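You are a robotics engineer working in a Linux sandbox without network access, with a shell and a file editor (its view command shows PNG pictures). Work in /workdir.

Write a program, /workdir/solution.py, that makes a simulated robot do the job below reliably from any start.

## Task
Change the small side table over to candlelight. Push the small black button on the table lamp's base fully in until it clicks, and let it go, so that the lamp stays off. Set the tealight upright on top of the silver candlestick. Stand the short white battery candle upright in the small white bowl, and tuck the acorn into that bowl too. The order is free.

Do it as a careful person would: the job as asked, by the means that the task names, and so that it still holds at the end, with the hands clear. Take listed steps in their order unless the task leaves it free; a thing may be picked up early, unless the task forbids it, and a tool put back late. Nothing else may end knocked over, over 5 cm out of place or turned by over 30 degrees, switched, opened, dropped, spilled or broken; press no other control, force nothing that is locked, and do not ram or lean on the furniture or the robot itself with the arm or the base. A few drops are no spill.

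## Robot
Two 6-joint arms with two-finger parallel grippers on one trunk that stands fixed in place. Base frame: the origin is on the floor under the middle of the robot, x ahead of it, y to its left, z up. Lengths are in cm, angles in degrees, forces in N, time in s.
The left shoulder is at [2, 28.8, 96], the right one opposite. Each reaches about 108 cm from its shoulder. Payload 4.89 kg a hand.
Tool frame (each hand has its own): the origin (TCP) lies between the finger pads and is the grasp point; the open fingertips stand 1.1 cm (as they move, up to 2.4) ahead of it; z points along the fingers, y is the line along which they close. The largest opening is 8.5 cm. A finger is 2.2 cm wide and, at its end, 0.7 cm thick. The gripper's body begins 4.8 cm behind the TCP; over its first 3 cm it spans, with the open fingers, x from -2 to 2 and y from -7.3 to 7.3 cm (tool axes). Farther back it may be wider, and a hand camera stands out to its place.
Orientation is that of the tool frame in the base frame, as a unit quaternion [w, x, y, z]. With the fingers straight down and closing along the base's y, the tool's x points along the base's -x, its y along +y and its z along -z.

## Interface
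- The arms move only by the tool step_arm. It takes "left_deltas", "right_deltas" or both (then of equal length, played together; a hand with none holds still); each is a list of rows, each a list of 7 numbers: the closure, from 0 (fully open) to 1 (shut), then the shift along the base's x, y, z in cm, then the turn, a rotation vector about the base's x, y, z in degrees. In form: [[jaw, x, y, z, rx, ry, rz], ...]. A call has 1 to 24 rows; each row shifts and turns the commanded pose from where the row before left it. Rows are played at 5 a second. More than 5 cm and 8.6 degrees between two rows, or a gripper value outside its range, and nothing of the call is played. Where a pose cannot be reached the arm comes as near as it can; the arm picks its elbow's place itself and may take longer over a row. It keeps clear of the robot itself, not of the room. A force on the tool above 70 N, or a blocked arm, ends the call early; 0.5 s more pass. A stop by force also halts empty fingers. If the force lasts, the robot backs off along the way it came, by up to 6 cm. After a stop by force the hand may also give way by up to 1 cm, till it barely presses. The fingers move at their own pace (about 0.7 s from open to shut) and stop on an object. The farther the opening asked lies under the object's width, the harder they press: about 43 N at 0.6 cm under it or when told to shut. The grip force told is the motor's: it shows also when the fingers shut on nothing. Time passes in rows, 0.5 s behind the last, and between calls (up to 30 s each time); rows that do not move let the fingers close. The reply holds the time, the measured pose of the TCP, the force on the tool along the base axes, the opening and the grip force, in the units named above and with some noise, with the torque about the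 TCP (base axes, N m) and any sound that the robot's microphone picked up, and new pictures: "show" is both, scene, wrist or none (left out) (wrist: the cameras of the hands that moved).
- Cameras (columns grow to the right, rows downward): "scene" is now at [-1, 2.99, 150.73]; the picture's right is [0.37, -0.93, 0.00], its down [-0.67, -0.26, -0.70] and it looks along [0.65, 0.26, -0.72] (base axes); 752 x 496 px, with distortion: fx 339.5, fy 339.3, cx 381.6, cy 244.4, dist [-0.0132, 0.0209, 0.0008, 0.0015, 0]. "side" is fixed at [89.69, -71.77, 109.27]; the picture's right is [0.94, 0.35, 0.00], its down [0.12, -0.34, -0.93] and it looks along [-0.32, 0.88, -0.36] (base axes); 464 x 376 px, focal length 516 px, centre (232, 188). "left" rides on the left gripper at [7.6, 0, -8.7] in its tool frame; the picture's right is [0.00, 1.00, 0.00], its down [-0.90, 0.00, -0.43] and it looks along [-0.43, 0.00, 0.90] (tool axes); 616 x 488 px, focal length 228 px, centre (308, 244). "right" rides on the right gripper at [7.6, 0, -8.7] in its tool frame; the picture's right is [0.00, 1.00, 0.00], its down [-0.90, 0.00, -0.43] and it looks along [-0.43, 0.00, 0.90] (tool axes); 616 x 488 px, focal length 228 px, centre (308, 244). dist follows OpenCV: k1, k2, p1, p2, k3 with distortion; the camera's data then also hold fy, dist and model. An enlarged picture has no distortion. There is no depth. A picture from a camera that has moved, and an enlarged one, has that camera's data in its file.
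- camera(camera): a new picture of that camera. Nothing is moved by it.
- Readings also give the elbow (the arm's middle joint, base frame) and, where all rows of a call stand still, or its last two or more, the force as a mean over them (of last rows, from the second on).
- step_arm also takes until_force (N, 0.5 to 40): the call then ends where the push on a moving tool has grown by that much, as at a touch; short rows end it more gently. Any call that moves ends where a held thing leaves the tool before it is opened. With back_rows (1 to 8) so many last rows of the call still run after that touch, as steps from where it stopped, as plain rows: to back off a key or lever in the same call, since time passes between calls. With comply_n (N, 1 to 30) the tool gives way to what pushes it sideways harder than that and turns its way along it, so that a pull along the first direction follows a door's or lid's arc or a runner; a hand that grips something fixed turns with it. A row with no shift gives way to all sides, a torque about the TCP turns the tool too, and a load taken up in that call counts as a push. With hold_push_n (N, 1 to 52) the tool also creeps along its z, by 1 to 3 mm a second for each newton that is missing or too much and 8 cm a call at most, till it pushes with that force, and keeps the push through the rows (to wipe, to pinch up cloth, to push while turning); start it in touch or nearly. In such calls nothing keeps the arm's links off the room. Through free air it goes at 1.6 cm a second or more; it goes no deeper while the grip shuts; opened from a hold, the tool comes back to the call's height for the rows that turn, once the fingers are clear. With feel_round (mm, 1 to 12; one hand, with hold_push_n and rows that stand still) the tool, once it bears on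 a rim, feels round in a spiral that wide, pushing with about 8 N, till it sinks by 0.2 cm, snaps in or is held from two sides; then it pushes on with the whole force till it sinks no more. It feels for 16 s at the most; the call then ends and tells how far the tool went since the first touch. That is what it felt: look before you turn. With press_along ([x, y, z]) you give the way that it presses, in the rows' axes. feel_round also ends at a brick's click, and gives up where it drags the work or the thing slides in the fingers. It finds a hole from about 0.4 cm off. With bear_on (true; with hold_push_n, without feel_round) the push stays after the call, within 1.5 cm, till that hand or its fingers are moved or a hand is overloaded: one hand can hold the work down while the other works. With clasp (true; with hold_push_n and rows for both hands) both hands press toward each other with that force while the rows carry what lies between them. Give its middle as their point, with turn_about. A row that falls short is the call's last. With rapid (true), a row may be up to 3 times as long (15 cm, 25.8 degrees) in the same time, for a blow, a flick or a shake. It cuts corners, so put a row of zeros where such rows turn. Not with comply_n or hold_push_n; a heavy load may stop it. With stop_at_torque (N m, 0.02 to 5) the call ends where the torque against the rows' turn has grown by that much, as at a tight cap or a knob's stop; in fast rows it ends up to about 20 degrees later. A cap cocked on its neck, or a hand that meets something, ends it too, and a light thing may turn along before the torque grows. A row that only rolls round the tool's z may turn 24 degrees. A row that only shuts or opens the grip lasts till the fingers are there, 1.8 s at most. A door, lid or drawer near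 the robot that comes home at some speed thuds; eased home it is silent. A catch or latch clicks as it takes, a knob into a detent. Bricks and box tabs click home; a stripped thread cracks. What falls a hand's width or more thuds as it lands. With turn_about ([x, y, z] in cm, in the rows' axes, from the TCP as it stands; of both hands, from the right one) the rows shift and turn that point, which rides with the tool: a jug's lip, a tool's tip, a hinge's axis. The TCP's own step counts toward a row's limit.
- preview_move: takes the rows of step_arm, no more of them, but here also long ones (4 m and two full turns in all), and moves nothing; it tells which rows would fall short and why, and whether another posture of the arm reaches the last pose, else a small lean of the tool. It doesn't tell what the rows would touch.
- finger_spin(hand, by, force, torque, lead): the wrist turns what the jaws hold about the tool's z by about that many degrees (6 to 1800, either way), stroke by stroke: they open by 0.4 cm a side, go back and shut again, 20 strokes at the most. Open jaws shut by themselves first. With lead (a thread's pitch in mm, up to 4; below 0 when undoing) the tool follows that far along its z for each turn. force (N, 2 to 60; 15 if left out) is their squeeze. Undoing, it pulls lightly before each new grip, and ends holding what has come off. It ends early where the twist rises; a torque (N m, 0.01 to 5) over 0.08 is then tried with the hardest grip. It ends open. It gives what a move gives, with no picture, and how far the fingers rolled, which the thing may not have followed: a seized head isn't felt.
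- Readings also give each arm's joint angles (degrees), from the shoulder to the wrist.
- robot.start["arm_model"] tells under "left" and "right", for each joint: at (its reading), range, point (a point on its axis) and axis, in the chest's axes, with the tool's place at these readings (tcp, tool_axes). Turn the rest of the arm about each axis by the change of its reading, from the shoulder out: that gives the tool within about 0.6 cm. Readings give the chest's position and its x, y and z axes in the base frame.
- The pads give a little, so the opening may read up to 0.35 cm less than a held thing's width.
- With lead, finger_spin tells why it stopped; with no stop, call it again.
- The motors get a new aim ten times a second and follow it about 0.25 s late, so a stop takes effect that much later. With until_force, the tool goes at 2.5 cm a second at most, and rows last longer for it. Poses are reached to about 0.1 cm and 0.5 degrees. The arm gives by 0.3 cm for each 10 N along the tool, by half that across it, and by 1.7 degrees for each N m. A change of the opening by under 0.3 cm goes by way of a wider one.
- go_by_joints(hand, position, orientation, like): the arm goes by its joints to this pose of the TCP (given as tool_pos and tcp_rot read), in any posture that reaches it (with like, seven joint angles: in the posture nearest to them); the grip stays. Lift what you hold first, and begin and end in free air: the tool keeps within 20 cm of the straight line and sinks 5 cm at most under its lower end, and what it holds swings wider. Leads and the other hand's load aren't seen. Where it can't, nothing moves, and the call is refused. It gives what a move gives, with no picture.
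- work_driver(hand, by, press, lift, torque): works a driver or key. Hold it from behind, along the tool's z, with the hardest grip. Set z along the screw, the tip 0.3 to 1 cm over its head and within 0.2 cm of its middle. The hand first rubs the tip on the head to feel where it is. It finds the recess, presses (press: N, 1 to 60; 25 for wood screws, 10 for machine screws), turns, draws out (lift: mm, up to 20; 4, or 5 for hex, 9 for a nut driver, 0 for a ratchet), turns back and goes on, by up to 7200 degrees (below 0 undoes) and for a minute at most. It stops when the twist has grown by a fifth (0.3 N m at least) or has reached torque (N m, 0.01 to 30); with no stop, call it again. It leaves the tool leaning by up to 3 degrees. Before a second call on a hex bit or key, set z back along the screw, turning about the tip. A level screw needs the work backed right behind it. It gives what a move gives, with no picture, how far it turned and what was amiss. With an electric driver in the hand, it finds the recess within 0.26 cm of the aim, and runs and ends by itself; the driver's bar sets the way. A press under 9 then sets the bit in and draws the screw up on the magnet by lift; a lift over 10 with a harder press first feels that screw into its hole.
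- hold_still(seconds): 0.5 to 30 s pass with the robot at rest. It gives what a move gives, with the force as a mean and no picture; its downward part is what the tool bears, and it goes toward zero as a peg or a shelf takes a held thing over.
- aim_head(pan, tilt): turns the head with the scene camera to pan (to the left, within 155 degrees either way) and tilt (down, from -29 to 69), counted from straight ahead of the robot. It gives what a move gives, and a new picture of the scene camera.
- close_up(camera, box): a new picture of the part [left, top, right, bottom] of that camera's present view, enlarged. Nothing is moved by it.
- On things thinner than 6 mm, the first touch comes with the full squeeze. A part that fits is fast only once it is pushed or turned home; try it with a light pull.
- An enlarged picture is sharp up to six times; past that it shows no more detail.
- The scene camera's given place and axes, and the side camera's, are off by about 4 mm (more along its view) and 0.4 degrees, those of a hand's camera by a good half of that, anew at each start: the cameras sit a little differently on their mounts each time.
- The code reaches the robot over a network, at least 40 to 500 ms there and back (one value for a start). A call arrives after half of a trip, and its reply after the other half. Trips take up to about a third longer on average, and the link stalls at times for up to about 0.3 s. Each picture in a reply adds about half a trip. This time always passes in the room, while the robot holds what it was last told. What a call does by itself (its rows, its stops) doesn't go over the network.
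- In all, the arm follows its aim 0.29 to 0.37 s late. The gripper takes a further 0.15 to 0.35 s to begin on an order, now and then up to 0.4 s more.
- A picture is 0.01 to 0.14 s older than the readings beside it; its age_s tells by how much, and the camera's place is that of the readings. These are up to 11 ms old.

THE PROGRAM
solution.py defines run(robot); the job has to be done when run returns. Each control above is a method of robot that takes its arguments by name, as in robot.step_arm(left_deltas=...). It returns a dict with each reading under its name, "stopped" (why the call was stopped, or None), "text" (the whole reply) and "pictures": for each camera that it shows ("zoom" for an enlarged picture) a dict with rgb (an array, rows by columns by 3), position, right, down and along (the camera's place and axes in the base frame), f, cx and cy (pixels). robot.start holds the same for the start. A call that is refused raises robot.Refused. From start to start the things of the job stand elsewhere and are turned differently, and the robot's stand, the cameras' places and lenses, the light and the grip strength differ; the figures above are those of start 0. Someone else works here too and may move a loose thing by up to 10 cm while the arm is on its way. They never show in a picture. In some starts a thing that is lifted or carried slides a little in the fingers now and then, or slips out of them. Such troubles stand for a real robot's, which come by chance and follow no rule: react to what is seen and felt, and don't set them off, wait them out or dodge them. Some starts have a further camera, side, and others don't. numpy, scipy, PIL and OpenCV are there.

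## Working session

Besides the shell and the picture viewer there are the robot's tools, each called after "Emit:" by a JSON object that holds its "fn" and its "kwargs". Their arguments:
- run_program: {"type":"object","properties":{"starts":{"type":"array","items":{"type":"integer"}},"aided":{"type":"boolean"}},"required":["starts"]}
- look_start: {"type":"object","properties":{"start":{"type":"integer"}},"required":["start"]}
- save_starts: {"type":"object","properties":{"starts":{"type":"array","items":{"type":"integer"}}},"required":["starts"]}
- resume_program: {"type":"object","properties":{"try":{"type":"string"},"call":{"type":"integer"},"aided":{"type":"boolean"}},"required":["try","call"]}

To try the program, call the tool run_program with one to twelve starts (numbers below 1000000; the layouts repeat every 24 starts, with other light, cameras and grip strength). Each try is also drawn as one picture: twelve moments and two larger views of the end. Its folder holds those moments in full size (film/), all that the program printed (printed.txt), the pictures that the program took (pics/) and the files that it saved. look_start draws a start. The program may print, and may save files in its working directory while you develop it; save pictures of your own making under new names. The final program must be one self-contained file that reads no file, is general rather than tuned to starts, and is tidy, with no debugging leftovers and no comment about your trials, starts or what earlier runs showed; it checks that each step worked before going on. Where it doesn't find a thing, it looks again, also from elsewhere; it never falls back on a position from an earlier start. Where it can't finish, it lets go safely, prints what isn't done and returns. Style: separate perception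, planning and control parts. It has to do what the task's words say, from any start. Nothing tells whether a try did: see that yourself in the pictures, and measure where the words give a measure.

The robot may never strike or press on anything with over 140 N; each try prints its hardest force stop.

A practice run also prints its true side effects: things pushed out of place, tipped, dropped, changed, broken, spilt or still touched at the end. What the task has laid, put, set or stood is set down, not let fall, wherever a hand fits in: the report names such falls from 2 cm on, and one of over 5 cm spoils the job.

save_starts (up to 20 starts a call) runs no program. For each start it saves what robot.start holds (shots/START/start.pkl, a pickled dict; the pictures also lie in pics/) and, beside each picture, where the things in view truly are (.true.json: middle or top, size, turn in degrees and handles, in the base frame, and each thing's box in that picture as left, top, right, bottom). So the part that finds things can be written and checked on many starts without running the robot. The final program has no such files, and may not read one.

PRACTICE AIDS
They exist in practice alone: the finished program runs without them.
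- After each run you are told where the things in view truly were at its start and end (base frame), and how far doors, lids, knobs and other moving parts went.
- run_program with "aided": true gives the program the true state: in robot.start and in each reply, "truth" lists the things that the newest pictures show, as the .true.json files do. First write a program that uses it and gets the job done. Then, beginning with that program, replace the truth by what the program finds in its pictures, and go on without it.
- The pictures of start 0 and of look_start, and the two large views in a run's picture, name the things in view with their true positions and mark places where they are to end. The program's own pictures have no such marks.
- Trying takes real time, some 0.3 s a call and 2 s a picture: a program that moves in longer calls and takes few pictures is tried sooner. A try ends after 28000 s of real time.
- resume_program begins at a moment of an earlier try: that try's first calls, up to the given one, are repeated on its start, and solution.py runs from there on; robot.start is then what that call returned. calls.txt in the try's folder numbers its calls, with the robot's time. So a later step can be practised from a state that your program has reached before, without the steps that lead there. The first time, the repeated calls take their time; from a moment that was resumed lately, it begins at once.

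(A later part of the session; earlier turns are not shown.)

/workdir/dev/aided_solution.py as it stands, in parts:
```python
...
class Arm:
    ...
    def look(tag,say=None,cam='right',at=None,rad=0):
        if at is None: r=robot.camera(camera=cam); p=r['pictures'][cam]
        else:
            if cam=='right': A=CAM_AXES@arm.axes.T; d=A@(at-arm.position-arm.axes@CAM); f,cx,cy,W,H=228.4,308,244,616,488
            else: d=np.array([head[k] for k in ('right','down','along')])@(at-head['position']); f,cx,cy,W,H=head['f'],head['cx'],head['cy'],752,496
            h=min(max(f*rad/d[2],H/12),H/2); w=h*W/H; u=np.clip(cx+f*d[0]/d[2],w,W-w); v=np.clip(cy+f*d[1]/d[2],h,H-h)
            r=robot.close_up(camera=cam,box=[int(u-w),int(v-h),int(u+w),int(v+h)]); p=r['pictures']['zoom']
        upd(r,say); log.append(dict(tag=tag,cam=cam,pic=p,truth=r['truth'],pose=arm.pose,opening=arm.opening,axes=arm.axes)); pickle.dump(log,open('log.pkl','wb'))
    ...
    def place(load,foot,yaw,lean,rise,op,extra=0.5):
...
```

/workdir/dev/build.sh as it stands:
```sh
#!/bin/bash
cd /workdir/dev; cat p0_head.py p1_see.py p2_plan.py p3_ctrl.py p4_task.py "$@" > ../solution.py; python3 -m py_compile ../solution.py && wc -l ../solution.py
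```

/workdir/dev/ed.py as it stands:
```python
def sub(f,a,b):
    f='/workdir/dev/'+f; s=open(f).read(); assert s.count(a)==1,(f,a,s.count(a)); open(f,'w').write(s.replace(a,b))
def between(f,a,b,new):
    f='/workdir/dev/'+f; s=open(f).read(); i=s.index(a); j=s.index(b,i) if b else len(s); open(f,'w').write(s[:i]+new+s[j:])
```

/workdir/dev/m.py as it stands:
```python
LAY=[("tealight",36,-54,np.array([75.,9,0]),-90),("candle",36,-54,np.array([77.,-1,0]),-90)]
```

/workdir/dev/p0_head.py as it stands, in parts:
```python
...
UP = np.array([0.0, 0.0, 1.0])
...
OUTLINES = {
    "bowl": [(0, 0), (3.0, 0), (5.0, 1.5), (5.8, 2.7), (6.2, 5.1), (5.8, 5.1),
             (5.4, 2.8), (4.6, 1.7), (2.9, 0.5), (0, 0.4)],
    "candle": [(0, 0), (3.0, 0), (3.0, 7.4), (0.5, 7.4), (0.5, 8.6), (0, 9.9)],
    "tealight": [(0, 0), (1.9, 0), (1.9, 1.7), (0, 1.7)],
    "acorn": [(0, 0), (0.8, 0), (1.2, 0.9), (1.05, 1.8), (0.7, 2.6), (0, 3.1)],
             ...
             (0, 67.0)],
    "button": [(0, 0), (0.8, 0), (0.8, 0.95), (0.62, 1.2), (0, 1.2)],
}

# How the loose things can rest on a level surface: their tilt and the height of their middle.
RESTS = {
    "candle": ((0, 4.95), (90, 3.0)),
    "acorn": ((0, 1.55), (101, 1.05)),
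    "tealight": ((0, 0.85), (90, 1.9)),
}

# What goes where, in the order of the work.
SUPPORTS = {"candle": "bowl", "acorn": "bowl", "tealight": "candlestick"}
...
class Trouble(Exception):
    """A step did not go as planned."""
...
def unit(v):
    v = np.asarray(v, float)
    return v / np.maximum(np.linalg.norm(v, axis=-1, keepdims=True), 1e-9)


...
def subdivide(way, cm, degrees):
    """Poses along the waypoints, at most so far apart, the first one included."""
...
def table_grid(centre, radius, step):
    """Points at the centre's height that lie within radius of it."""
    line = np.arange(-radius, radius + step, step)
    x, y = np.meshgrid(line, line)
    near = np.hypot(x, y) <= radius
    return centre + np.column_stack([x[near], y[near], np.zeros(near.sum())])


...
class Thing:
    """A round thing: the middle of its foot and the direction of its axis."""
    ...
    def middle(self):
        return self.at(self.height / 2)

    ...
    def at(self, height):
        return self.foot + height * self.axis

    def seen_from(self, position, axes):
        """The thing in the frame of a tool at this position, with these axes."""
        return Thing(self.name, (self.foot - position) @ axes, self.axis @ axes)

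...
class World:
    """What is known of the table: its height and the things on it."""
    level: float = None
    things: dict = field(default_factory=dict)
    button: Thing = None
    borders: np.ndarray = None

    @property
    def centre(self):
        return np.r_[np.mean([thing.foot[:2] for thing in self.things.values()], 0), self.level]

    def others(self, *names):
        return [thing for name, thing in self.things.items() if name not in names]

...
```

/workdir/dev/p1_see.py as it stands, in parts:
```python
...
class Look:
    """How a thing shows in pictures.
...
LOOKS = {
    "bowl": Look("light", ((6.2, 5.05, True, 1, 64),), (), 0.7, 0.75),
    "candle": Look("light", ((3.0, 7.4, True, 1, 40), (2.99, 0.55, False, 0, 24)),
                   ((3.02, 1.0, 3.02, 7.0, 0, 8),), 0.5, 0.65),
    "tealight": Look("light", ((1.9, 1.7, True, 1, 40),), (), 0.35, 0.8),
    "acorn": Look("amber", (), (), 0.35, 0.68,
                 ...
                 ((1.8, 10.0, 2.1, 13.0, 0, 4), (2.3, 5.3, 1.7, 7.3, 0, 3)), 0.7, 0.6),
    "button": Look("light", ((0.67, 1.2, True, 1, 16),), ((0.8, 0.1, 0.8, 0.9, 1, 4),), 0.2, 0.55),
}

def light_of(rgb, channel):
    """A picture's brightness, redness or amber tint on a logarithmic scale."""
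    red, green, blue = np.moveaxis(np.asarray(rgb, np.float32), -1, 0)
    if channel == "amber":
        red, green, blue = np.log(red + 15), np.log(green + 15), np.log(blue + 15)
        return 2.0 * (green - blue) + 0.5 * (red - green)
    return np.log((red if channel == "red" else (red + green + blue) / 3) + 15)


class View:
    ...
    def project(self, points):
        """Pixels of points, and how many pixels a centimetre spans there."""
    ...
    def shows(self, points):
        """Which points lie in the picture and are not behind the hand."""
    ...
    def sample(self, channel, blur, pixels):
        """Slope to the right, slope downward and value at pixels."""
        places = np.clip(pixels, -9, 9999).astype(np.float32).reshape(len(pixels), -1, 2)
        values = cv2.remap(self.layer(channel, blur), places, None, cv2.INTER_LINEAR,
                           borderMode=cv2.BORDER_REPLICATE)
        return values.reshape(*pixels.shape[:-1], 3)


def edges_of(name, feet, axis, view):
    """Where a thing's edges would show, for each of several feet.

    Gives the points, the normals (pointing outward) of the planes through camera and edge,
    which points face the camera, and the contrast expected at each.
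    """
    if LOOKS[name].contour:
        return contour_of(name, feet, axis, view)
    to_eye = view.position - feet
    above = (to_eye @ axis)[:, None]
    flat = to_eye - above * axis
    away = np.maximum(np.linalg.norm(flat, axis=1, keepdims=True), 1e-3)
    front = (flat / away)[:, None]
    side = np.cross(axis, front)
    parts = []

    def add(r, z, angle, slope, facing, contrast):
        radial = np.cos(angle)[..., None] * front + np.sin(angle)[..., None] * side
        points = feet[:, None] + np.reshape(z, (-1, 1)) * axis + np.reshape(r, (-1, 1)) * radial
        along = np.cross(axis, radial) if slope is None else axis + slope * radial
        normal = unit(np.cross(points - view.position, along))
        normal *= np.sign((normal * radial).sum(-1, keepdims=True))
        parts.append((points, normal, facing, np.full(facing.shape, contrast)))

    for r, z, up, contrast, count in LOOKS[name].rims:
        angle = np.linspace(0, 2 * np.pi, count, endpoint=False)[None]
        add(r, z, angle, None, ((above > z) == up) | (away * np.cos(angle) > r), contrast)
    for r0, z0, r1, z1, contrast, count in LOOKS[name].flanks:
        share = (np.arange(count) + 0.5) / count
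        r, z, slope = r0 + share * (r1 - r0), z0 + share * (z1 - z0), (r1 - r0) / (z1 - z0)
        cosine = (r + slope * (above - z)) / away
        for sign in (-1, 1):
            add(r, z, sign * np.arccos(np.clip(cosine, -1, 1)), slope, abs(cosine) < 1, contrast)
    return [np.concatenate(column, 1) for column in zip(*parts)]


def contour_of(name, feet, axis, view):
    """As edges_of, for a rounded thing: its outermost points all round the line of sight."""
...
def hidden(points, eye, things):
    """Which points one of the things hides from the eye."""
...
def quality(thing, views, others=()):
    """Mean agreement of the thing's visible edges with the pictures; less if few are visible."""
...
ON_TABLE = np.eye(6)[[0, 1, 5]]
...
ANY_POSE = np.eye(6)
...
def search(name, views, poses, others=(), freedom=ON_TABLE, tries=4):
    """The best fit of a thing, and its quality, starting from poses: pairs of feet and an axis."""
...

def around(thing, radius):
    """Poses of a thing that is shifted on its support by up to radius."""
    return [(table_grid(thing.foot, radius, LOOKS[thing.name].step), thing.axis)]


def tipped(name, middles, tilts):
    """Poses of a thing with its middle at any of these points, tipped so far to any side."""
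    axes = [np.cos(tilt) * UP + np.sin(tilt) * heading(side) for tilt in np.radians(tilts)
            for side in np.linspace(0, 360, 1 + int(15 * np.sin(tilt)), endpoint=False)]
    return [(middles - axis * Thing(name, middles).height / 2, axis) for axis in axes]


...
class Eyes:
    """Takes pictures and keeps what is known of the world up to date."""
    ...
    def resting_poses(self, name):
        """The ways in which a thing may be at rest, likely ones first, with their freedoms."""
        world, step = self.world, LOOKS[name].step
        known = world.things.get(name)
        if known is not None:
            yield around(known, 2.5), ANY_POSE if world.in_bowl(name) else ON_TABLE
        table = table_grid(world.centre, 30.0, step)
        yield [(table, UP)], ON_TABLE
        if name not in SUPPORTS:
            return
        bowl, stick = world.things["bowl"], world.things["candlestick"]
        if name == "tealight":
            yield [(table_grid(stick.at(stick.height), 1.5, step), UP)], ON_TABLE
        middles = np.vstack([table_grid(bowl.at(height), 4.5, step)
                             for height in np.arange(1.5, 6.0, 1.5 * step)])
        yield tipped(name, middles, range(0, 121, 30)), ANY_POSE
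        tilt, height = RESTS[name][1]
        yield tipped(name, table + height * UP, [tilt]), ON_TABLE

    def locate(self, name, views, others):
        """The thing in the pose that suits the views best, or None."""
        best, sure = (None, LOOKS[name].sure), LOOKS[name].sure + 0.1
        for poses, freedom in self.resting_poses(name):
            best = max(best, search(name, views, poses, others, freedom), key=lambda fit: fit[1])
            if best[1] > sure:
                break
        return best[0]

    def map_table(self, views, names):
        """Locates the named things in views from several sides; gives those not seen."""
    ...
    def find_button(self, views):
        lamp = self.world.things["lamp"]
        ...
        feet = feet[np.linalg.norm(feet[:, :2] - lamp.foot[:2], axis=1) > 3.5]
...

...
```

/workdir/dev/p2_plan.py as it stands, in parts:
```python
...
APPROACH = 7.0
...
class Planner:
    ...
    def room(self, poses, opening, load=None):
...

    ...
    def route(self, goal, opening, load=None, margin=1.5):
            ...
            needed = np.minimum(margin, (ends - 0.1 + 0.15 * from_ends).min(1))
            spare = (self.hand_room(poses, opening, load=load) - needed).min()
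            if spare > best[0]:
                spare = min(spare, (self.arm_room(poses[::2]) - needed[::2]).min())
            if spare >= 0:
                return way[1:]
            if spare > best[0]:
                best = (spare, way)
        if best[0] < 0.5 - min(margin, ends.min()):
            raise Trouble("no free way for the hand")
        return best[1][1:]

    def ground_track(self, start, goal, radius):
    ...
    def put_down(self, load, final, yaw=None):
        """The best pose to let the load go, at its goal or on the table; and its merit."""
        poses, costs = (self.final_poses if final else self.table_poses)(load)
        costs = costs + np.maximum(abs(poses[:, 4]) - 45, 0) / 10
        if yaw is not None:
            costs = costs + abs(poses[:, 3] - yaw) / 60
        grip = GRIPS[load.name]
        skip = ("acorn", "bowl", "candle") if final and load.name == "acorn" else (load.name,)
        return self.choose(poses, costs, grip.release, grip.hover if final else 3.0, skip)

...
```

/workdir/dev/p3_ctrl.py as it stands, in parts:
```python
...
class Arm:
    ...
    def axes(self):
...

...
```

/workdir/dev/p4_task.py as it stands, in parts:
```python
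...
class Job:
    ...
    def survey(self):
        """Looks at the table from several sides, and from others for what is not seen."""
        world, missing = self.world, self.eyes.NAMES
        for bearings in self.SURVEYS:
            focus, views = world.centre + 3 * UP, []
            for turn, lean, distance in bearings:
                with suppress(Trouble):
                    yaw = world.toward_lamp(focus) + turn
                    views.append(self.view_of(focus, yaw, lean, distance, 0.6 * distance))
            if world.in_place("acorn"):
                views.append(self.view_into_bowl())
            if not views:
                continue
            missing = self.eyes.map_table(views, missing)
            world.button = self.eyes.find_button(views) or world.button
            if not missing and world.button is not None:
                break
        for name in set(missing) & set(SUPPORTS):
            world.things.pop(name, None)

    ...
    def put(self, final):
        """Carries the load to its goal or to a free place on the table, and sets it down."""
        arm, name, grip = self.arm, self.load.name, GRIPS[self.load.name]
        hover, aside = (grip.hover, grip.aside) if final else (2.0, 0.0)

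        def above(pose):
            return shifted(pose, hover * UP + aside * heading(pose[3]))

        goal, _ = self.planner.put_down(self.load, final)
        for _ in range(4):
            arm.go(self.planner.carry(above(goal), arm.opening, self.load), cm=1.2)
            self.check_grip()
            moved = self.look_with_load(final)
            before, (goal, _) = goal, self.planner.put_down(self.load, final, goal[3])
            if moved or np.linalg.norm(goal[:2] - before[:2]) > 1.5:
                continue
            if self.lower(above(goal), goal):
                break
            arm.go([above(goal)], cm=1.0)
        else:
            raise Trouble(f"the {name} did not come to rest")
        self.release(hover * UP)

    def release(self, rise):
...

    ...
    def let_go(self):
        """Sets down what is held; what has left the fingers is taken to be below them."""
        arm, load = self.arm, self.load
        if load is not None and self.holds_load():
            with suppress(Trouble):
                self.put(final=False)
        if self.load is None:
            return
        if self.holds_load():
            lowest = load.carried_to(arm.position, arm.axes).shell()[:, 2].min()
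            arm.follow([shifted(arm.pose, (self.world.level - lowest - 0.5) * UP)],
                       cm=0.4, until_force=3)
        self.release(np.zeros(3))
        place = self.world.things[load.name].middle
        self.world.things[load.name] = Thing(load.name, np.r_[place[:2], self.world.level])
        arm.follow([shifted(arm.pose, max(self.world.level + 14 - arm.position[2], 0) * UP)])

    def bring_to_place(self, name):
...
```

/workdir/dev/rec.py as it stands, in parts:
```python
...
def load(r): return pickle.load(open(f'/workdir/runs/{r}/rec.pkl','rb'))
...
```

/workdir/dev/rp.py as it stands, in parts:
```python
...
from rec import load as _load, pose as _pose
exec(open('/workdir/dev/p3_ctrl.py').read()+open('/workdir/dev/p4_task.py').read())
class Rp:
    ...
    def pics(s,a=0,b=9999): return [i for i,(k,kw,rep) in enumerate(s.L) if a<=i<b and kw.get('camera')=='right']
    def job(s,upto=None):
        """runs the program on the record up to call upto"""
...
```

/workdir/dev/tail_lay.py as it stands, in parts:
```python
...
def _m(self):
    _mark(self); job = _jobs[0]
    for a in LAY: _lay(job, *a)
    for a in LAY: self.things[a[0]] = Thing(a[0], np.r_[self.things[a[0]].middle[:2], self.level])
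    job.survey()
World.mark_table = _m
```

View /workdir/pics/a.png

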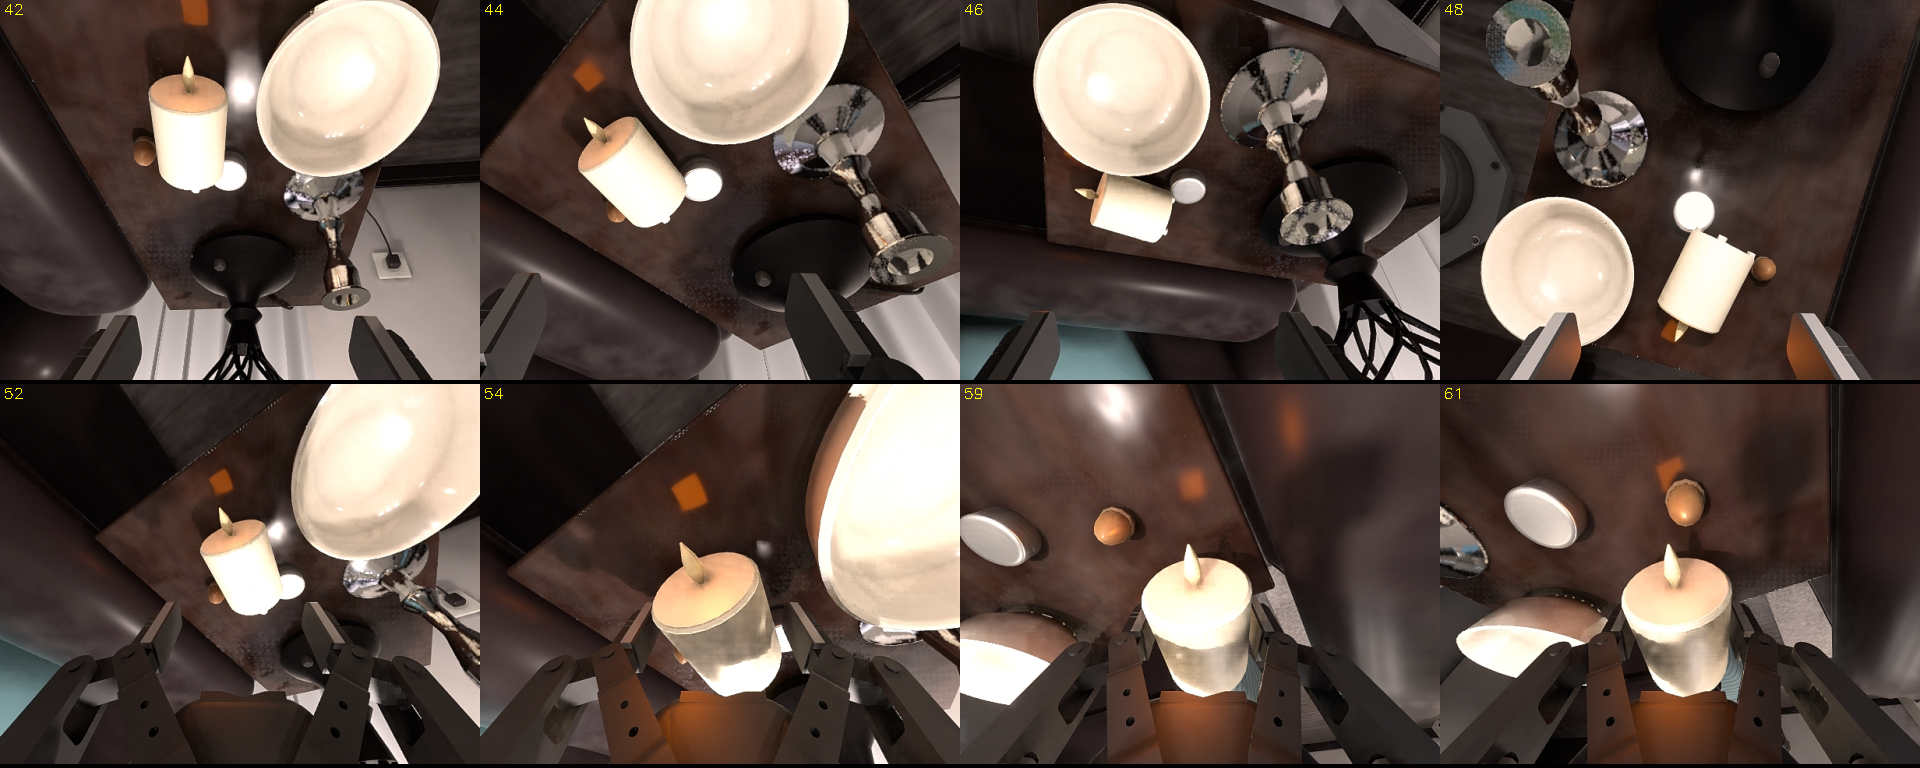

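```bash
cd /workdir/dev; cp -r /workdir/dev /tmp/dev_bak_0310; cat > e1.py <<'E'
from ed import *
# outlines
sub('p0_head.py','''    "button": [(0, 0), (0.8, 0), (0.8, 0.95), (0.62, 1.2), (0, 1.2)],
}

# How the loose things can rest on a level surface: their tilt and the height of their middle.
RESTS = {
    "candle": ((0, 4.95), (90, 3.0)),
    "acorn": ((0, 1.55), (101, 1.05)),
    "tealight": ((0, 0.85), (90, 1.9)),
}
''','''    "button": [(0, 0), (0.8, 0), (0.8, 0.95), (0.62, 1.2), (0, 1.2)],
    "flame": [(0, 7.4), (0.45, 8.4), (0, 9.9)],
}

# How the loose things rest on their side: their tilt and the height of their middle.
LYING = {"candle": (90, 3.0), "acorn": (101, 1.05), "tealight": (90, 1.9)}
''')
sub('p0_head.py','''    def seen_from(self, position, axes):''','''    def end_for_end(self, length):
        """The thing turned over so that its body, of this length, fills the same place."""
        return Thing(self.name, self.at(length), -self.axis)

    def seen_from(self, position, axes):''')
sub('p0_head.py','''    """What is known of the table: its height and the things on it."""
    level: float = None
    things: dict = field(default_factory=dict)
''','''    """What is known of the table: its height, the things on it and which of them have fallen."""
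    level: float = None
    things: dict = field(default_factory=dict)
    fallen: set = field(default_factory=set)
''')
sub('p1_see.py','''    "button": Look(''','''    "flame": Look("light", (), ((0.45, 8.4, 0.1, 9.7, 1, 6),), 0.35, 0.5),
    "button": Look(''')
sub('p1_see.py','''        return contour_of(name, feet, axis, view)
''','''        return contour_of(name, feet, axis, view)
    if name == "tealight" and axis @ (view.position - feet.mean(0)) < 0:
        feet, axis = feet + OUTLINES[name][-1][1] * axis, -axis
''')
sub('p1_see.py','''def around(thing, radius):''','''def wick_contrast(tealight, views, others):
    """How dark the wick shows on the wax at best; a middling value if no view faces it."""
    spots = table_grid(np.zeros(3), 0.55, 0.04)[:, :2]
    wick, contrasts = tealight.at(tealight.height + 0.15), []
    for view in views:
        points = wick + spots @ view.axes[:2]
        facing = unit(view.position - wick) @ tealight.axis > 0.4
        if facing and view.shows(points).all() and not hidden(points, view.position, others).any():
            light = view.sample("light", 1.0, view.project(points)[0])[:, 2]
            contrasts.append(np.median(light) - light.min())
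    return max(contrasts, default=0.1)


def right_way_round(thing, views, others):
    """A candle or tealight, turned end for end if its flame or wick is at the other end."""
    if thing.name == "tealight":
        return max(thing, thing.end_for_end(thing.height),
                   key=lambda one: wick_contrast(one, views, others))
    if thing.name == "candle" and thing.tilt > 45:
        return max(thing, thing.end_for_end(7.95),
                   key=lambda one: quality(Thing("flame", one.foot, one.axis), views, others))
    return thing


def around(thing, radius):''')
sub('p1_see.py','''        if name == "tealight":
            yield [(table_grid(stick.at(stick.height), 1.5, step), UP)], ON_TABLE
        middles = np.vstack([table_grid(bowl.at(height), 4.5, step)
                             for height in np.arange(1.5, 6.0, 1.5 * step)])
        yield tipped(name, middles, range(0, 121, 30)), ANY_POSE
        tilt, height = RESTS[name][1]
''','''        if name == "tealight":
            yield [(table_grid(stick.at(stick.height), 1.5, step), UP)], ON_TABLE
        else:
            middles = np.vstack([table_grid(bowl.at(height), 4.5, step)
                                 for height in np.arange(1.5, 6.0, 1.5 * step)])
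            yield tipped(name, middles, range(0, 121, 30)), ANY_POSE
        tilt, height = LYING[name]
''')
sub('p1_see.py','''        best, sure = (None, LOOKS[name].sure), LOOKS[name].sure + 0.1
        for poses, freedom in self.resting_poses(name):
            best = max(best, search(name, views, poses, others, freedom), key=lambda fit: fit[1])
            if best[1] > sure:
                break
        return best[0]
''','''        best = (None, LOOKS[name].sure - 0.1)
        for poses, freedom in self.resting_poses(name):
            best = max(best, search(name, views, poses, others, freedom), key=lambda fit: fit[1])
            if best[1] > LOOKS[name].sure + 0.1:
                break
        thing = best[0]
        if thing is not None and name in self.world.fallen:
            thing = right_way_round(thing, views, others)
        return thing
''')
# route fallback
sub('p2_plan.py','''        if best[0] < 0.5 - min(margin, ends.min()):
            raise Trouble("no free way for the hand")
        return best[1][1:]
''','''        way = best[1]
        if self.room(subdivide(way, 1.0, 5.0), opening, load).min() < min(0.4, ends.min() - 0.15):
            raise Trouble("no free way for the hand")
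        return way[1:]
''')
sub('p2_plan.py','''grip.hover if final else 3.0, skip)''','''grip.hover if final else APPROACH, skip)''')
sub('p4_task.py','''        self.release(hover * UP)
''','''        self.release((hover if final else APPROACH) * UP)
''')
sub('p4_task.py','''            if not views:
                continue
            missing = self.eyes.map_table(views, missing)
            world.button = self.eyes.find_button(views) or world.button
            if not missing and world.button is not None:
                break
        for name in set(missing) & set(SUPPORTS):
''','''            if len(views) < 2:
                continue
            missing = self.eyes.map_table(views, missing)
            world.button = self.eyes.find_button(views) or world.button
            if not missing and world.button is not None:
                break
        if missing is self.eyes.NAMES:
            raise Trouble("the hand camera cannot get a look at the table")
        for name in set(missing) & set(SUPPORTS):
''')
sub('p4_task.py','''        self.world.things[load.name] = Thing(load.name, np.r_[place[:2], self.world.level])
''','''        self.world.things[load.name] = Thing(load.name, np.r_[place[:2], self.world.level])
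        self.world.fallen.add(load.name)
''')
sub('tail_lay.py','''    job.survey()
World''','''    for a in LAY: self.fallen.add(a[0])
    job.survey()
World''')
E
python3 e1.py; grep -n RESTS *.py
cat > t12.py <<'E'
from rp import *
R=Rp('023_start16'); R.mount,level,th,bd=pickle.load(open('w023.pkl','rb'))
W=World(level,{n:Thing(n,*v) for n,v in th.items()}); W.borders=bd; W.fallen={'candle','tealight'}
class A: pass
E_=Eyes.__new__(Eyes); E_.world=W; E_.mount=R.mount
for a,b in ((39,49),(68,78),(78,86),(102,112),(112,118)):
    vs=[R.view(i) for i in R.pics(a,b)]
    for n in ('candle','tealight'):
        t0=time.time(); o=W.others('candle','tealight'); t=E_.locate(n,vs,o)
        if t is None: print(a,n,None); continue
        W.things[n]=t
        if n=='candle': ev=[quality(Thing('flame',x.foot,x.axis),vs,o) for x in (t,t.end_for_end(7.95))]
        else: ev=[wick_contrast(x,vs,o) for x in (t,t.end_for_end(1.7))]
        print(a,len(vs),n,t.middle,t.axis,round(quality(t,vs,o),2),np.array(ev),round(time.time()-t0))
    print([(t['name'][:5],t['centre'],t.get('tilt')) for t in R.L[R.pics(a,b)[-1]][2]['truth'] if t.get('tilt',0)>8])
E
time python3 t12.py
```

```text
e1.py:7:RESTS = {
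e1.py:69:        tilt, height = RESTS[name][1]
t6.py:25:                t=lying(n,[rng.uniform(60,87),rng.uniform(-7,20),61+RESTS[n][1][1]],rng.uniform(-180,180),RESTS[n][1][0])
39 4 candle [76.7 -0.4 64. ] [-0.2 -1.  -0. ] 0.53 [0.9 0. ] 45
39 4 tealight [74.3  6.1 61.9] [-0. -0. -1.] 0.78 [0.1 0.1] 29
[('teali', [74.3, 6.2, 61.8], 180), ('short', [76.7, -0.4, 64.0], 90)]
68 4 candle [80.9 -2.9 64. ] [0.2 1.  0. ] 0.61 [0.9 0. ] 42
68 4 tealight [74.3  6.3 61.9] [ 0.  0. -1.] 0.99 [0.1 0. ] 0
[('teali', [74.3, 6.4, 61.8], 180), ('short', [80.9, -2.9, 64.0], 90)]
78 4 candle [80.9 -2.9 64. ] [0.2 1.  0. ] 0.82 [0.9 0.1] 0
78 4 tealight [74.3  6.3 61.9] [ 0.  0. -1.] 0.95 [0.1 0. ] 1
[('teali', [74.3, 6.4, 61.8], 180), ('short', [80.9, -2.9, 64.0], 90)]
102 4 candle [77.8 -2.6 64. ] [-0. -1. -0.] 0.5 [ 0.9 -0.1] 47
102 4 tealight [74.3  6.2 61.9] [ 0.  0. -1.] 0.99 [0.1 0. ] 0
[('teali', [74.3, 6.4, 61.8], 180), ('short', [77.8, -2.6, 64.0], 90)]
112 3 candle [77.8 -2.6 64. ] [-0. -1. -0.] 0.68 [ 0.9 -0.1] 37
112 3 tealight [74.3  6.3 61.9] [ 0.  0. -1.] 0.98 [0.1 0. ] 1
[('teali', [74.3, 6.4, 61.8], 180), ('short', [77.8, -2.6, 64.0], 90)]
real	3m24.724s
user	3m18.569s
sys	0m9.095s
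```

```bash
cd /workdir/dev; cat > e2.py <<'E'
from ed import *
sub('p0_head.py','''    "flame": [(0, 7.4), (0.45, 8.4), (0, 9.9)],
''','')
sub('p1_see.py','''    "flame": Look("light", (), ((0.45, 8.4, 0.1, 9.7, 1, 6),), 0.35, 0.5),
''','')
sub('p1_see.py','''}


def light_of(''','''}
LYING_CANDLE = Look("light", ((3.0, 7.4, True, 0, 28), (2.99, 0.55, False, 0, 24)),
                    ((3.02, 1.0, 3.02, 7.0, 0, 12), (0.45, 8.4, 0.1, 9.7, 0, 5)), 0.5, 0.65)


def light_of(''')
sub('p1_see.py','''    if LOOKS[name].contour:
        return''','''    look = LYING_CANDLE if name == "candle" and axis[2] < 0.7 else LOOKS[name]
    if look.contour:
        return''')
sub('p1_see.py','in LOOKS[name].rims:','in look.rims:')
sub('p1_see.py','in LOOKS[name].flanks:','in look.flanks:')
sub('p1_see.py','''        return max(thing, thing.end_for_end(7.95),
                   key=lambda one: quality(Thing("flame", one.foot, one.axis), views, others))
''','''        return max(thing, thing.end_for_end(7.95), key=lambda one: quality(one, views, others))
''')
sub('t12.py',"quality(Thing('flame',x.foot,x.axis),vs,o)","quality(x,vs,o)")
sub('t12.py',"('candle','tealight'):","('candle',):")
sub('t12.py',"np.array(ev)","[round(e,2) for e in ev]")
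E
python3 e2.py; sed -i 's/RESTS\[n\]\[1\]/LYING[n]/g' t6.py; time python3 t12.py; ./build.sh tail_dev.py
```

```text
39 4 candle [76.7 -0.5 64. ] [-0.2 -1.   0. ] 0.81 [0.81, 0.69] 47
[('teali', [74.3, 6.2, 61.8], 180), ('short', [76.7, -0.4, 64.0], 90)]
68 4 candle [80.9 -2.9 64. ] [0.2 1.  0. ] 0.75 [0.75, 0.59] 53
[('teali', [74.3, 6.4, 61.8], 180), ('short', [80.9, -2.9, 64.0], 90)]
78 4 candle [80.9 -2.9 64. ] [0.2 1.  0. ] 0.83 [0.83, 0.63] 1
[('teali', [74.3, 6.4, 61.8], 180), ('short', [80.9, -2.9, 64.0], 90)]
102 4 candle [77.8 -2.8 64. ] [-0. -1.  0.] 0.7 [0.7, 0.5] 46
[('teali', [74.3, 6.4, 61.8], 180), ('short', [77.8, -2.6, 64.0], 90)]
112 3 candle [77.8 -2.7 64. ] [-0. -1.  0.] 0.82 [0.82, 0.63] 0
[('teali', [74.3, 6.4, 61.8], 180), ('short', [77.8, -2.6, 64.0], 90)]
1557 ../solution.py
real	2m30.174s
user	2m25.550s
sys	0m6.776s
```

Emit:
{"fn": "run_program", "kwargs": {"starts": [44,45,46,47,48,49,50,51,52,53]}}

```text
start 44: the program ran to its end; ended at 259 s after 98 calls; force stops 0; side effects: none; picture: runs/024_start44/film.png
truly, at the start (base frame, cm): table lamp switch middle [76.9, 19.4, 64.3], slid to -0.0 (shut 0.0, open 0.3); tealight middle [77.1, -4.4, 61.8], turned -86.0 degrees; candlestick middle [64.0, 10.5, 68.0], turned 0.0 degrees; short battery candle middle [84.0, -5.0, 65.9], turned 0.0 degrees; acorn bowl top [65.0, -2.0, 61.4], turned 0.0 degrees; acorn middle [82.0, 3.0, 62.5], turned 0.0 degrees; small bowl middle [65.0, -2.0, 63.5], turned 0.0 degrees; table lamp middle [74.1, 24.0, 94.3], turned 0.0 degrees
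truly, at the end (base frame, cm): table lamp switch middle [76.9, 19.4, 64.3], slid to -0.0 (shut 0.0, open 0.3); tealight middle [64.2, 10.4, 75.8], turned -86.0 degrees; candlestick middle [64.0, 10.5, 68.0], turned 0.0 degrees; short battery candle middle [64.3, -1.7, 66.3], turned 0.0 degrees; acorn bowl top [65.0, -2.0, 61.4], turned 0.0 degrees; acorn middle [68.0, -3.4, 63.8], turned 19.0 degrees; small bowl middle [65.0, -2.0, 63.5], turned 0.0 degrees; table lamp middle [74.1, 24.0, 94.3], turned 0.0 degrees
truly, parts that move: table lamp switch slides from 0 (shut) to 3 (open) mm: -0 at the start, -0 to 2.8 on the way, -0 at the end
Trouble with the tealight: the tealight is not to be seen where it was
The job is done.

start 45: the program ran to its end; ended at 222 s after 85 calls; force stops 0; side effects: none; picture: runs/024_start45/film.png
truly, at the start (base frame, cm): table lamp switch middle [76.9, 19.4, 64.3], slid to -0.0 (shut 0.0, open 0.3); tealight middle [75.7, -2.4, 61.8], turned 86.0 degrees; candlestick middle [64.0, 10.5, 68.0], turned 0.0 degrees; short battery candle middle [82.7, -6.4, 65.9], turned -98.0 degrees; acorn bowl top [65.0, -2.0, 61.4], turned 0.0 degrees; acorn middle [82.0, 3.0, 62.5], turned 0.0 degrees; small bowl middle [65.0, -2.0, 63.5], turned 0.0 degrees; table lamp middle [74.1, 24.0, 94.3], turned 0.0 degrees
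truly, at the end (base frame, cm): table lamp switch middle [76.9, 19.4, 64.3], slid to -0.0 (shut 0.0, open 0.3); tealight middle [64.0, 10.4, 75.8], turned 16.0 degrees; candlestick middle [64.0, 10.5, 68.0], turned 0.0 degrees; short battery candle middle [64.4, -1.7, 66.3], turned -100.0 degrees; acorn middle [67.0, -4.7, 63.9], turned 7.0 degrees; small bowl middle [65.0, -2.0, 63.5], turned 0.0 degrees; table lamp middle [74.1, 24.0, 94.3], turned 0.0 degrees
truly, parts that move: table lamp switch slides from 0 (shut) to 3 (open) mm: -0 at the start, -0 to 2.8 on the way, -0 at the end
The job is done.

start 46: the program ran to its end; ended at 249 s after 92 calls; force stops 0; side effects: none; picture: runs/024_start46/film.png
truly, at the start (base frame, cm): table lamp switch middle [76.9, 19.4, 64.3], slid to -0.0 (shut 0.0, open 0.3); tealight middle [76.0, -1.0, 61.8], turned 44.0 degrees; candlestick middle [64.0, 10.5, 68.0], turned 0.0 degrees; short battery candle middle [84.0, -5.0, 65.9], turned 0.0 degrees; acorn bowl top [65.0, -2.0, 61.4], turned 0.0 degrees; acorn middle [82.0, 3.0, 62.5], turned 0.0 degrees; small bowl middle [65.0, -2.0, 63.5], turned 0.0 degrees; table lamp middle [74.1, 24.0, 94.3], turned 0.0 degrees
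truly, at the end (base frame, cm): table lamp switch middle [76.9, 19.4, 64.3], slid to -0.0 (shut 0.0, open 0.3); tealight middle [63.9, 10.4, 75.8], turned -26.0 degrees; candlestick middle [64.0, 10.5, 68.0], turned 0.0 degrees; short battery candle middle [64.5, -1.7, 66.3], turned 0.0 degrees; acorn bowl top [65.0, -2.0, 61.4], turned 0.0 degrees; acorn middle [67.4, -4.5, 63.9], turned 21.0 degrees; small bowl middle [65.0, -2.0, 63.5], turned 0.0 degrees; table lamp middle [74.1, 24.0, 94.3], turned 0.0 degrees
truly, parts that move: table lamp switch slides from 0 (shut) to 3 (open) mm: -0 at the start, -0 to 2.8 on the way, -0 at the end
The job is done.

start 47: the program ran to its end; ended at 223 s after 86 calls; force stops 0; side effects: none; picture: runs/024_start47/film.png
truly, at the start (base frame, cm): table lamp switch middle [71.9, 19.4, 64.3], slid to -0.0 (shut 0.0, open 0.3); tealight middle [71.3, -1.7, 61.8], turned 129.0 degrees; candlestick middle [59.0, 10.5, 68.0], turned 0.0 degrees; short battery candle middle [79.0, -5.8, 65.9], turned 93.0 degrees; acorn bowl top [60.0, -2.0, 61.4], turned 0.0 degrees; acorn middle [77.0, 3.0, 62.5], turned 0.0 degrees; small bowl middle [60.0, -2.0, 63.5], turned 0.0 degrees; table lamp middle [69.1, 24.0, 94.3], turned 0.0 degrees
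truly, at the end (base frame, cm): table lamp switch middle [71.9, 19.4, 64.3], slid to -0.0 (shut 0.0, open 0.3); tealight middle [59.0, 10.5, 75.8], turned 59.0 degrees; candlestick middle [59.0, 10.5, 68.0], turned 0.0 degrees; short battery candle middle [59.6, -1.8, 66.3], turned 94.0 degrees; acorn bowl top [60.1, -2.0, 61.4], turned 0.0 degrees; acorn middle [63.2, -3.5, 63.8], turned 7.0 degrees; small bowl middle [60.1, -2.0, 63.5], turned 0.0 degrees; table lamp middle [69.1, 24.0, 94.3], turned 0.0 degrees
truly, parts that move: table lamp switch slides from 0 (shut) to 3 (open) mm: -0 at the start, -0 to 2.8 on the way, -0 at the end
The job is done.

start 48: the program ran to its end; ended at 232 s after 88 calls; force stops 0; side effects: none; picture: runs/024_start48/film.png
truly, at the start (base frame, cm): table lamp switch middle [76.9, 19.4, 64.3], slid to -0.0 (shut 0.0, open 0.3); tealight middle [76.8, -6.7, 61.8], turned 154.0 degrees; candlestick middle [64.0, 10.5, 68.0], turned 0.0 degrees; short battery candle middle [84.0, -5.0, 65.9], turned 0.0 degrees; acorn bowl top [65.0, -2.0, 61.4], turned 0.0 degrees; acorn middle [76.0, -0.8, 62.5], turned 89.0 degrees; small bowl middle [65.0, -2.0, 63.5], turned 0.0 degrees; table lamp middle [74.1, 24.0, 94.3], turned 0.0 degrees
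truly, at the end (base frame, cm): table lamp switch middle [76.9, 19.4, 64.3], slid to -0.0 (shut 0.0, open 0.3); tealight middle [64.1, 10.4, 75.8], turned 125.0 degrees; candlestick middle [64.0, 10.5, 68.0], turned 0.0 degrees; short battery candle middle [64.5, -1.7, 66.3], turned 1.0 degrees; acorn bowl top [65.0, -2.0, 61.4], turned 0.0 degrees; acorn middle [67.1, -4.7, 63.9], turned 79.0 degrees; small bowl middle [65.0, -2.0, 63.5], turned 0.0 degrees; table lamp middle [74.1, 24.0, 94.3], turned 0.0 degrees
truly, parts that move: table lamp switch slides from 0 (shut) to 3 (open) mm: -0 at the start, -0 to 2.8 on the way, -0 at the end
The job is done.

start 49: the program ran to its end; ended at 220 s after 84 calls; force stops 0; side effects: none; picture: runs/024_start49/film.png
truly, at the start (base frame, cm): table lamp switch middle [76.9, 19.4, 64.3], slid to -0.0 (shut 0.0, open 0.3); tealight middle [76.2, -2.9, 61.8], turned 105.0 degrees; candlestick middle [64.0, 10.5, 68.0], turned 0.0 degrees; short battery candle middle [84.0, -5.0, 65.9], turned 0.0 degrees; acorn bowl top [65.0, -2.0, 61.4], turned 0.0 degrees; acorn middle [82.0, 3.0, 62.5], turned 0.0 degrees; small bowl middle [65.0, -2.0, 63.5], turned 0.0 degrees; table lamp middle [74.1, 24.0, 94.3], turned 0.0 degrees
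truly, at the end (base frame, cm): table lamp switch middle [76.9, 19.4, 64.3], slid to -0.0 (shut 0.0, open 0.3); tealight middle [64.2, 10.6, 75.8], turned 45.0 degrees; candlestick middle [64.0, 10.5, 68.0], turned 0.0 degrees; short battery candle middle [64.4, -1.8, 66.3], turned -1.0 degrees; acorn bowl top [65.0, -2.0, 61.4], turned -1.0 degrees; acorn middle [67.9, -3.7, 63.8], turned 21.0 degrees; small bowl middle [65.0, -2.0, 63.5], turned -1.0 degrees; table lamp middle [74.1, 24.0, 94.3], turned 0.0 degrees
truly, parts that move: table lamp switch slides from 0 (shut) to 3 (open) mm: -0 at the start, -0 to 2.8 on the way, -0 at the end
The job is done.

start 50: the program ran to its end; ended at 242 s after 81 calls; force stops 0; side effects: none; picture: runs/024_start50/film.png
truly, at the start (base frame, cm): table lamp switch middle [76.9, 19.4, 64.3], slid to -0.0 (shut 0.0, open 0.3); tealight middle [76.5, -1.7, 61.8], turned 65.0 degrees; candlestick middle [64.0, 10.5, 68.0], turned 0.0 degrees; short battery candle middle [84.0, -5.0, 65.9], turned 0.0 degrees; acorn bowl top [65.0, -2.0, 61.4], turned 0.0 degrees; acorn middle [82.0, 3.0, 62.5], turned 0.0 degrees; small bowl middle [65.0, -2.0, 63.5], turned 0.0 degrees; table lamp middle [74.1, 24.0, 94.3], turned 0.0 degrees
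truly, at the end (base frame, cm): table lamp switch middle [76.9, 19.4, 64.3], slid to -0.0 (shut 0.0, open 0.3); tealight middle [63.9, 10.5, 75.8], turned -5.0 degrees; candlestick middle [64.0, 10.5, 68.0], turned 0.0 degrees; short battery candle middle [64.5, -2.0, 66.3], turned -2.0 degrees; acorn bowl top [65.0, -2.1, 61.4], turned -1.0 degrees; acorn middle [68.1, -3.7, 63.9], turned 17.0 degrees; small bowl middle [65.0, -2.1, 63.5], turned -1.0 degrees; table lamp middle [74.1, 24.0, 94.3], turned 0.0 degrees
truly, parts that move: table lamp switch slides from 0 (shut) to 3 (open) mm: -0 at the start, -0 to 2.8 on the way, -0 at the end
The job is done.

start 51: the program ran to its end; ended at 254 s after 87 calls; force stops 0; side effects: none; picture: runs/024_start51/film.png
truly, at the start (base frame, cm): table lamp switch middle [76.9, 19.4, 64.3], slid to -0.0 (shut 0.0, open 0.3); tealight middle [76.1, -4.8, 61.8], turned 149.0 degrees; candlestick middle [64.0, 10.5, 68.0], turned 0.0 degrees; short battery candle middle [84.0, -5.9, 65.9], turned 159.0 degrees; acorn bowl top [65.0, -2.0, 61.4], turned 0.0 degrees; acorn middle [82.0, 3.0, 62.5], turned 0.0 degrees; small bowl middle [65.0, -2.0, 63.5], turned 0.0 degrees; table lamp middle [74.1, 24.0, 94.3], turned 0.0 degrees
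truly, at the end (base frame, cm): table lamp switch middle [76.9, 19.4, 64.3], slid to -0.0 (shut 0.0, open 0.3); tealight middle [64.2, 10.7, 75.8], turned 98.0 degrees; candlestick middle [64.0, 10.5, 68.0], turned 0.0 degrees; short battery candle middle [64.4, -1.6, 66.3], turned 159.0 degrees; acorn bowl top [65.0, -2.0, 61.4], turned 0.0 degrees; acorn middle [67.0, -4.6, 63.7], turned 18.0 degrees; small bowl middle [65.0, -2.0, 63.5], turned 0.0 degrees; table lamp middle [74.1, 24.0, 94.3], turned 0.0 degrees
truly, parts that move: table lamp switch slides from 0 (shut) to 3 (open) mm: -0 at the start, -0 to 2.8 on the way, -0 at the end
The job is done.

start 52: the program ran to its end; ended at 220 s after 84 calls; force stops 0; side effects: none; picture: runs/024_start52/film.png
truly, at the start (base frame, cm): table lamp switch middle [76.9, 19.4, 64.3], slid to -0.0 (shut 0.0, open 0.3); tealight middle [75.5, -1.6, 61.8], turned -142.0 degrees; candlestick middle [64.0, 10.5, 68.0], turned 0.0 degrees; short battery candle middle [84.0, -5.0, 65.9], turned 0.0 degrees; acorn bowl top [65.0, -2.0, 61.4], turned 0.0 degrees; acorn middle [82.0, 3.0, 62.5], turned 0.0 degrees; small bowl middle [65.0, -2.0, 63.5], turned 0.0 degrees; table lamp middle [74.1, 24.0, 94.3], turned 0.0 degrees
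truly, at the end (base frame, cm): table lamp switch middle [76.9, 19.4, 64.3], slid to -0.0 (shut 0.0, open 0.3); tealight middle [64.1, 10.5, 75.8], turned 128.0 degrees; candlestick middle [64.0, 10.5, 68.0], turned 0.0 degrees; short battery candle middle [64.4, -1.7, 66.3], turned 0.0 degrees; acorn middle [67.5, -4.3, 63.9], turned 13.0 degrees; small bowl middle [65.0, -2.0, 63.5], turned 0.0 degrees; table lamp middle [74.1, 24.0, 94.3], turned 0.0 degrees
truly, parts that move: table lamp switch slides from 0 (shut) to 3 (open) mm: -0 at the start, -0 to 2.8 on the way, -0 at the end
The job is done.

start 53: the program ran to its end; ended at 226 s after 78 calls; force stops 0; side effects: none; picture: runs/024_start53/film.png
truly, at the start (base frame, cm): table lamp switch middle [76.9, 19.4, 64.3], slid to -0.0 (shut 0.0, open 0.3); tealight middle [75.5, -6.0, 61.8], turned 0.0 degrees; candlestick middle [64.0, 10.5, 68.0], turned 0.0 degrees; short battery candle middle [84.0, -5.0, 65.9], turned 0.0 degrees; acorn bowl top [65.0, -2.0, 61.4], turned 0.0 degrees; acorn middle [74.6, -0.5, 62.5], turned 157.0 degrees; small bowl middle [65.0, -2.0, 63.5], turned 0.0 degrees; table lamp middle [74.1, 24.0, 94.3], turned 0.0 degrees
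truly, at the end (base frame, cm): table lamp switch middle [76.9, 19.4, 64.3], slid to -0.0 (shut 0.0, open 0.3); tealight middle [64.2, 10.5, 75.8], turned -50.0 degrees; candlestick middle [64.0, 10.5, 68.0], turned 0.0 degrees; short battery candle middle [64.5, -1.9, 66.3], turned 4.0 degrees; acorn bowl top [65.0, -2.1, 61.4], turned 0.0 degrees; acorn middle [67.6, -4.5, 64.0], turned 146.0 degrees; small bowl middle [65.0, -2.1, 63.5], turned 0.0 degrees; table lamp middle [74.1, 24.0, 94.3], turned 0.0 degrees
truly, parts that move: table lamp switch slides from 0 (shut) to 3 (open) mm: -0 at the start, -0 to 2.8 on the way, -0 at the end
The job is done.
```

```bash
cd /workdir; cp solution.py dev/v024.py; cat runs/024_start44/trace.txt; ls runs/024_start44 runs/024_start44/film; grep -h shade_b runs/024_*/trace.txt | awk '{print $5}' | paste - -
```

```text
1-3 find_table [] -> None cpu 8.0
11-11 map_table  -> [] cpu 7.8
3-11 survey [] -> None cpu 10.4
11-11 pick_up [] -> (array([83.78, -4.95, 67.02, 70.  , 20.  ]), 8.5, True) cpu 2.4
14-14 check [['candle']] -> False cpu 0.1
16-16 check [['candle']] -> False cpu 0.1
11-19 pick ['candle'] -> True cpu 2.9
22-22 check [['bowl']] -> False cpu 0.2
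22-25 lower [] -> True cpu 0.0
19-27 put [True] -> None cpu 1.2
28-28 check [['bowl', 'candle']] -> False cpu 0.2
27-28 check_placed ['candle'] -> None cpu 0.3
28-28 pick_up [] -> (array([ 82.16,   2.83,  64.01, -50.  , -20.  ]), 4.5, True) cpu 1.2
31-31 check [['acorn']] -> False cpu 0.5
33-33 check [['acorn']] -> False cpu 0.1
28-35 pick ['acorn'] -> True cpu 2.3
37-37 check [['bowl', 'candle']] -> False cpu 0.1
37-39 lower [] -> True cpu 0.0
35-41 put [True] -> None cpu 0.7
44-44 check [['bowl', 'acorn']] -> False cpu 0.2
41-44 check_placed ['acorn'] -> None cpu 0.4
44-44 pick_up [] -> (array([76.98, -4.94, 63.86, 90.  , 36.  ]), 5.8, True) cpu 1.0
47-47 check [['tealight']] -> False cpu 0.1
49-49 check [['tealight']] -> Trouble('the tealight is not to be seen where it was') cpu 0.4
44-49 pick ['tealight'] -> Trouble('the tealight is not to be seen where it was') cpu 2.2
49-49 let_go [] -> None cpu 0.0
60-60 map_table  -> [] cpu 9.7
49-60 survey [] -> None cpu 13.3
60-60 pick_up [] -> (array([83.16,  0.78, 63.86, 50.  , 36.  ]), 5.8, True) cpu 1.3
63-63 check [['tealight']] -> False cpu 0.1
65-65 check [['tealight']] -> False cpu 0.1
60-67 pick ['tealight'] -> True cpu 1.6
70-70 check [['candlestick']] -> False cpu 0.1
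70-72 lower [] -> True cpu 0.0
67-74 put [True] -> None cpu 0.8
75-75 check [['candlestick', 'tealight']] -> False cpu 0.1
74-75 check_placed ['tealight'] -> None cpu 0.3
86-86 map_table  -> [] cpu 50.5
75-86 survey [] -> None cpu 54.2
86-87 shade_brightness [] -> 235.66666666666666 cpu 0.0
87-96 press_button [] -> None cpu 1.3
96-97 shade_brightness [] -> 86.66666666666667 cpu 0.0
97-97 let_go [] -> None cpu 0.0
runs/024_start44:
calls.txt
film
film.png
pics
printed.txt
rec.pkl
solution.py
trace.txt

runs/024_start44/film:
00_0s.png
01_15s.png
02_47s.png
03_65s.png
04_79s.png
05_101s.png
06_115s.png
07_140s.png
08_166s.png
09_186s.png
10_245s.png
11_259s.png
235.66666666666666	86.66666666666667
226.33333333333334	82.33333333333333
253.33333333333334	95.66666666666667
254.66666666666666	97.0
251.0	93.33333333333333
244.66666666666666	91.0
255.0	111.33333333333333
246.66666666666666	90.0
255.0	96.66666666666667
254.66666666666666	97.0
```

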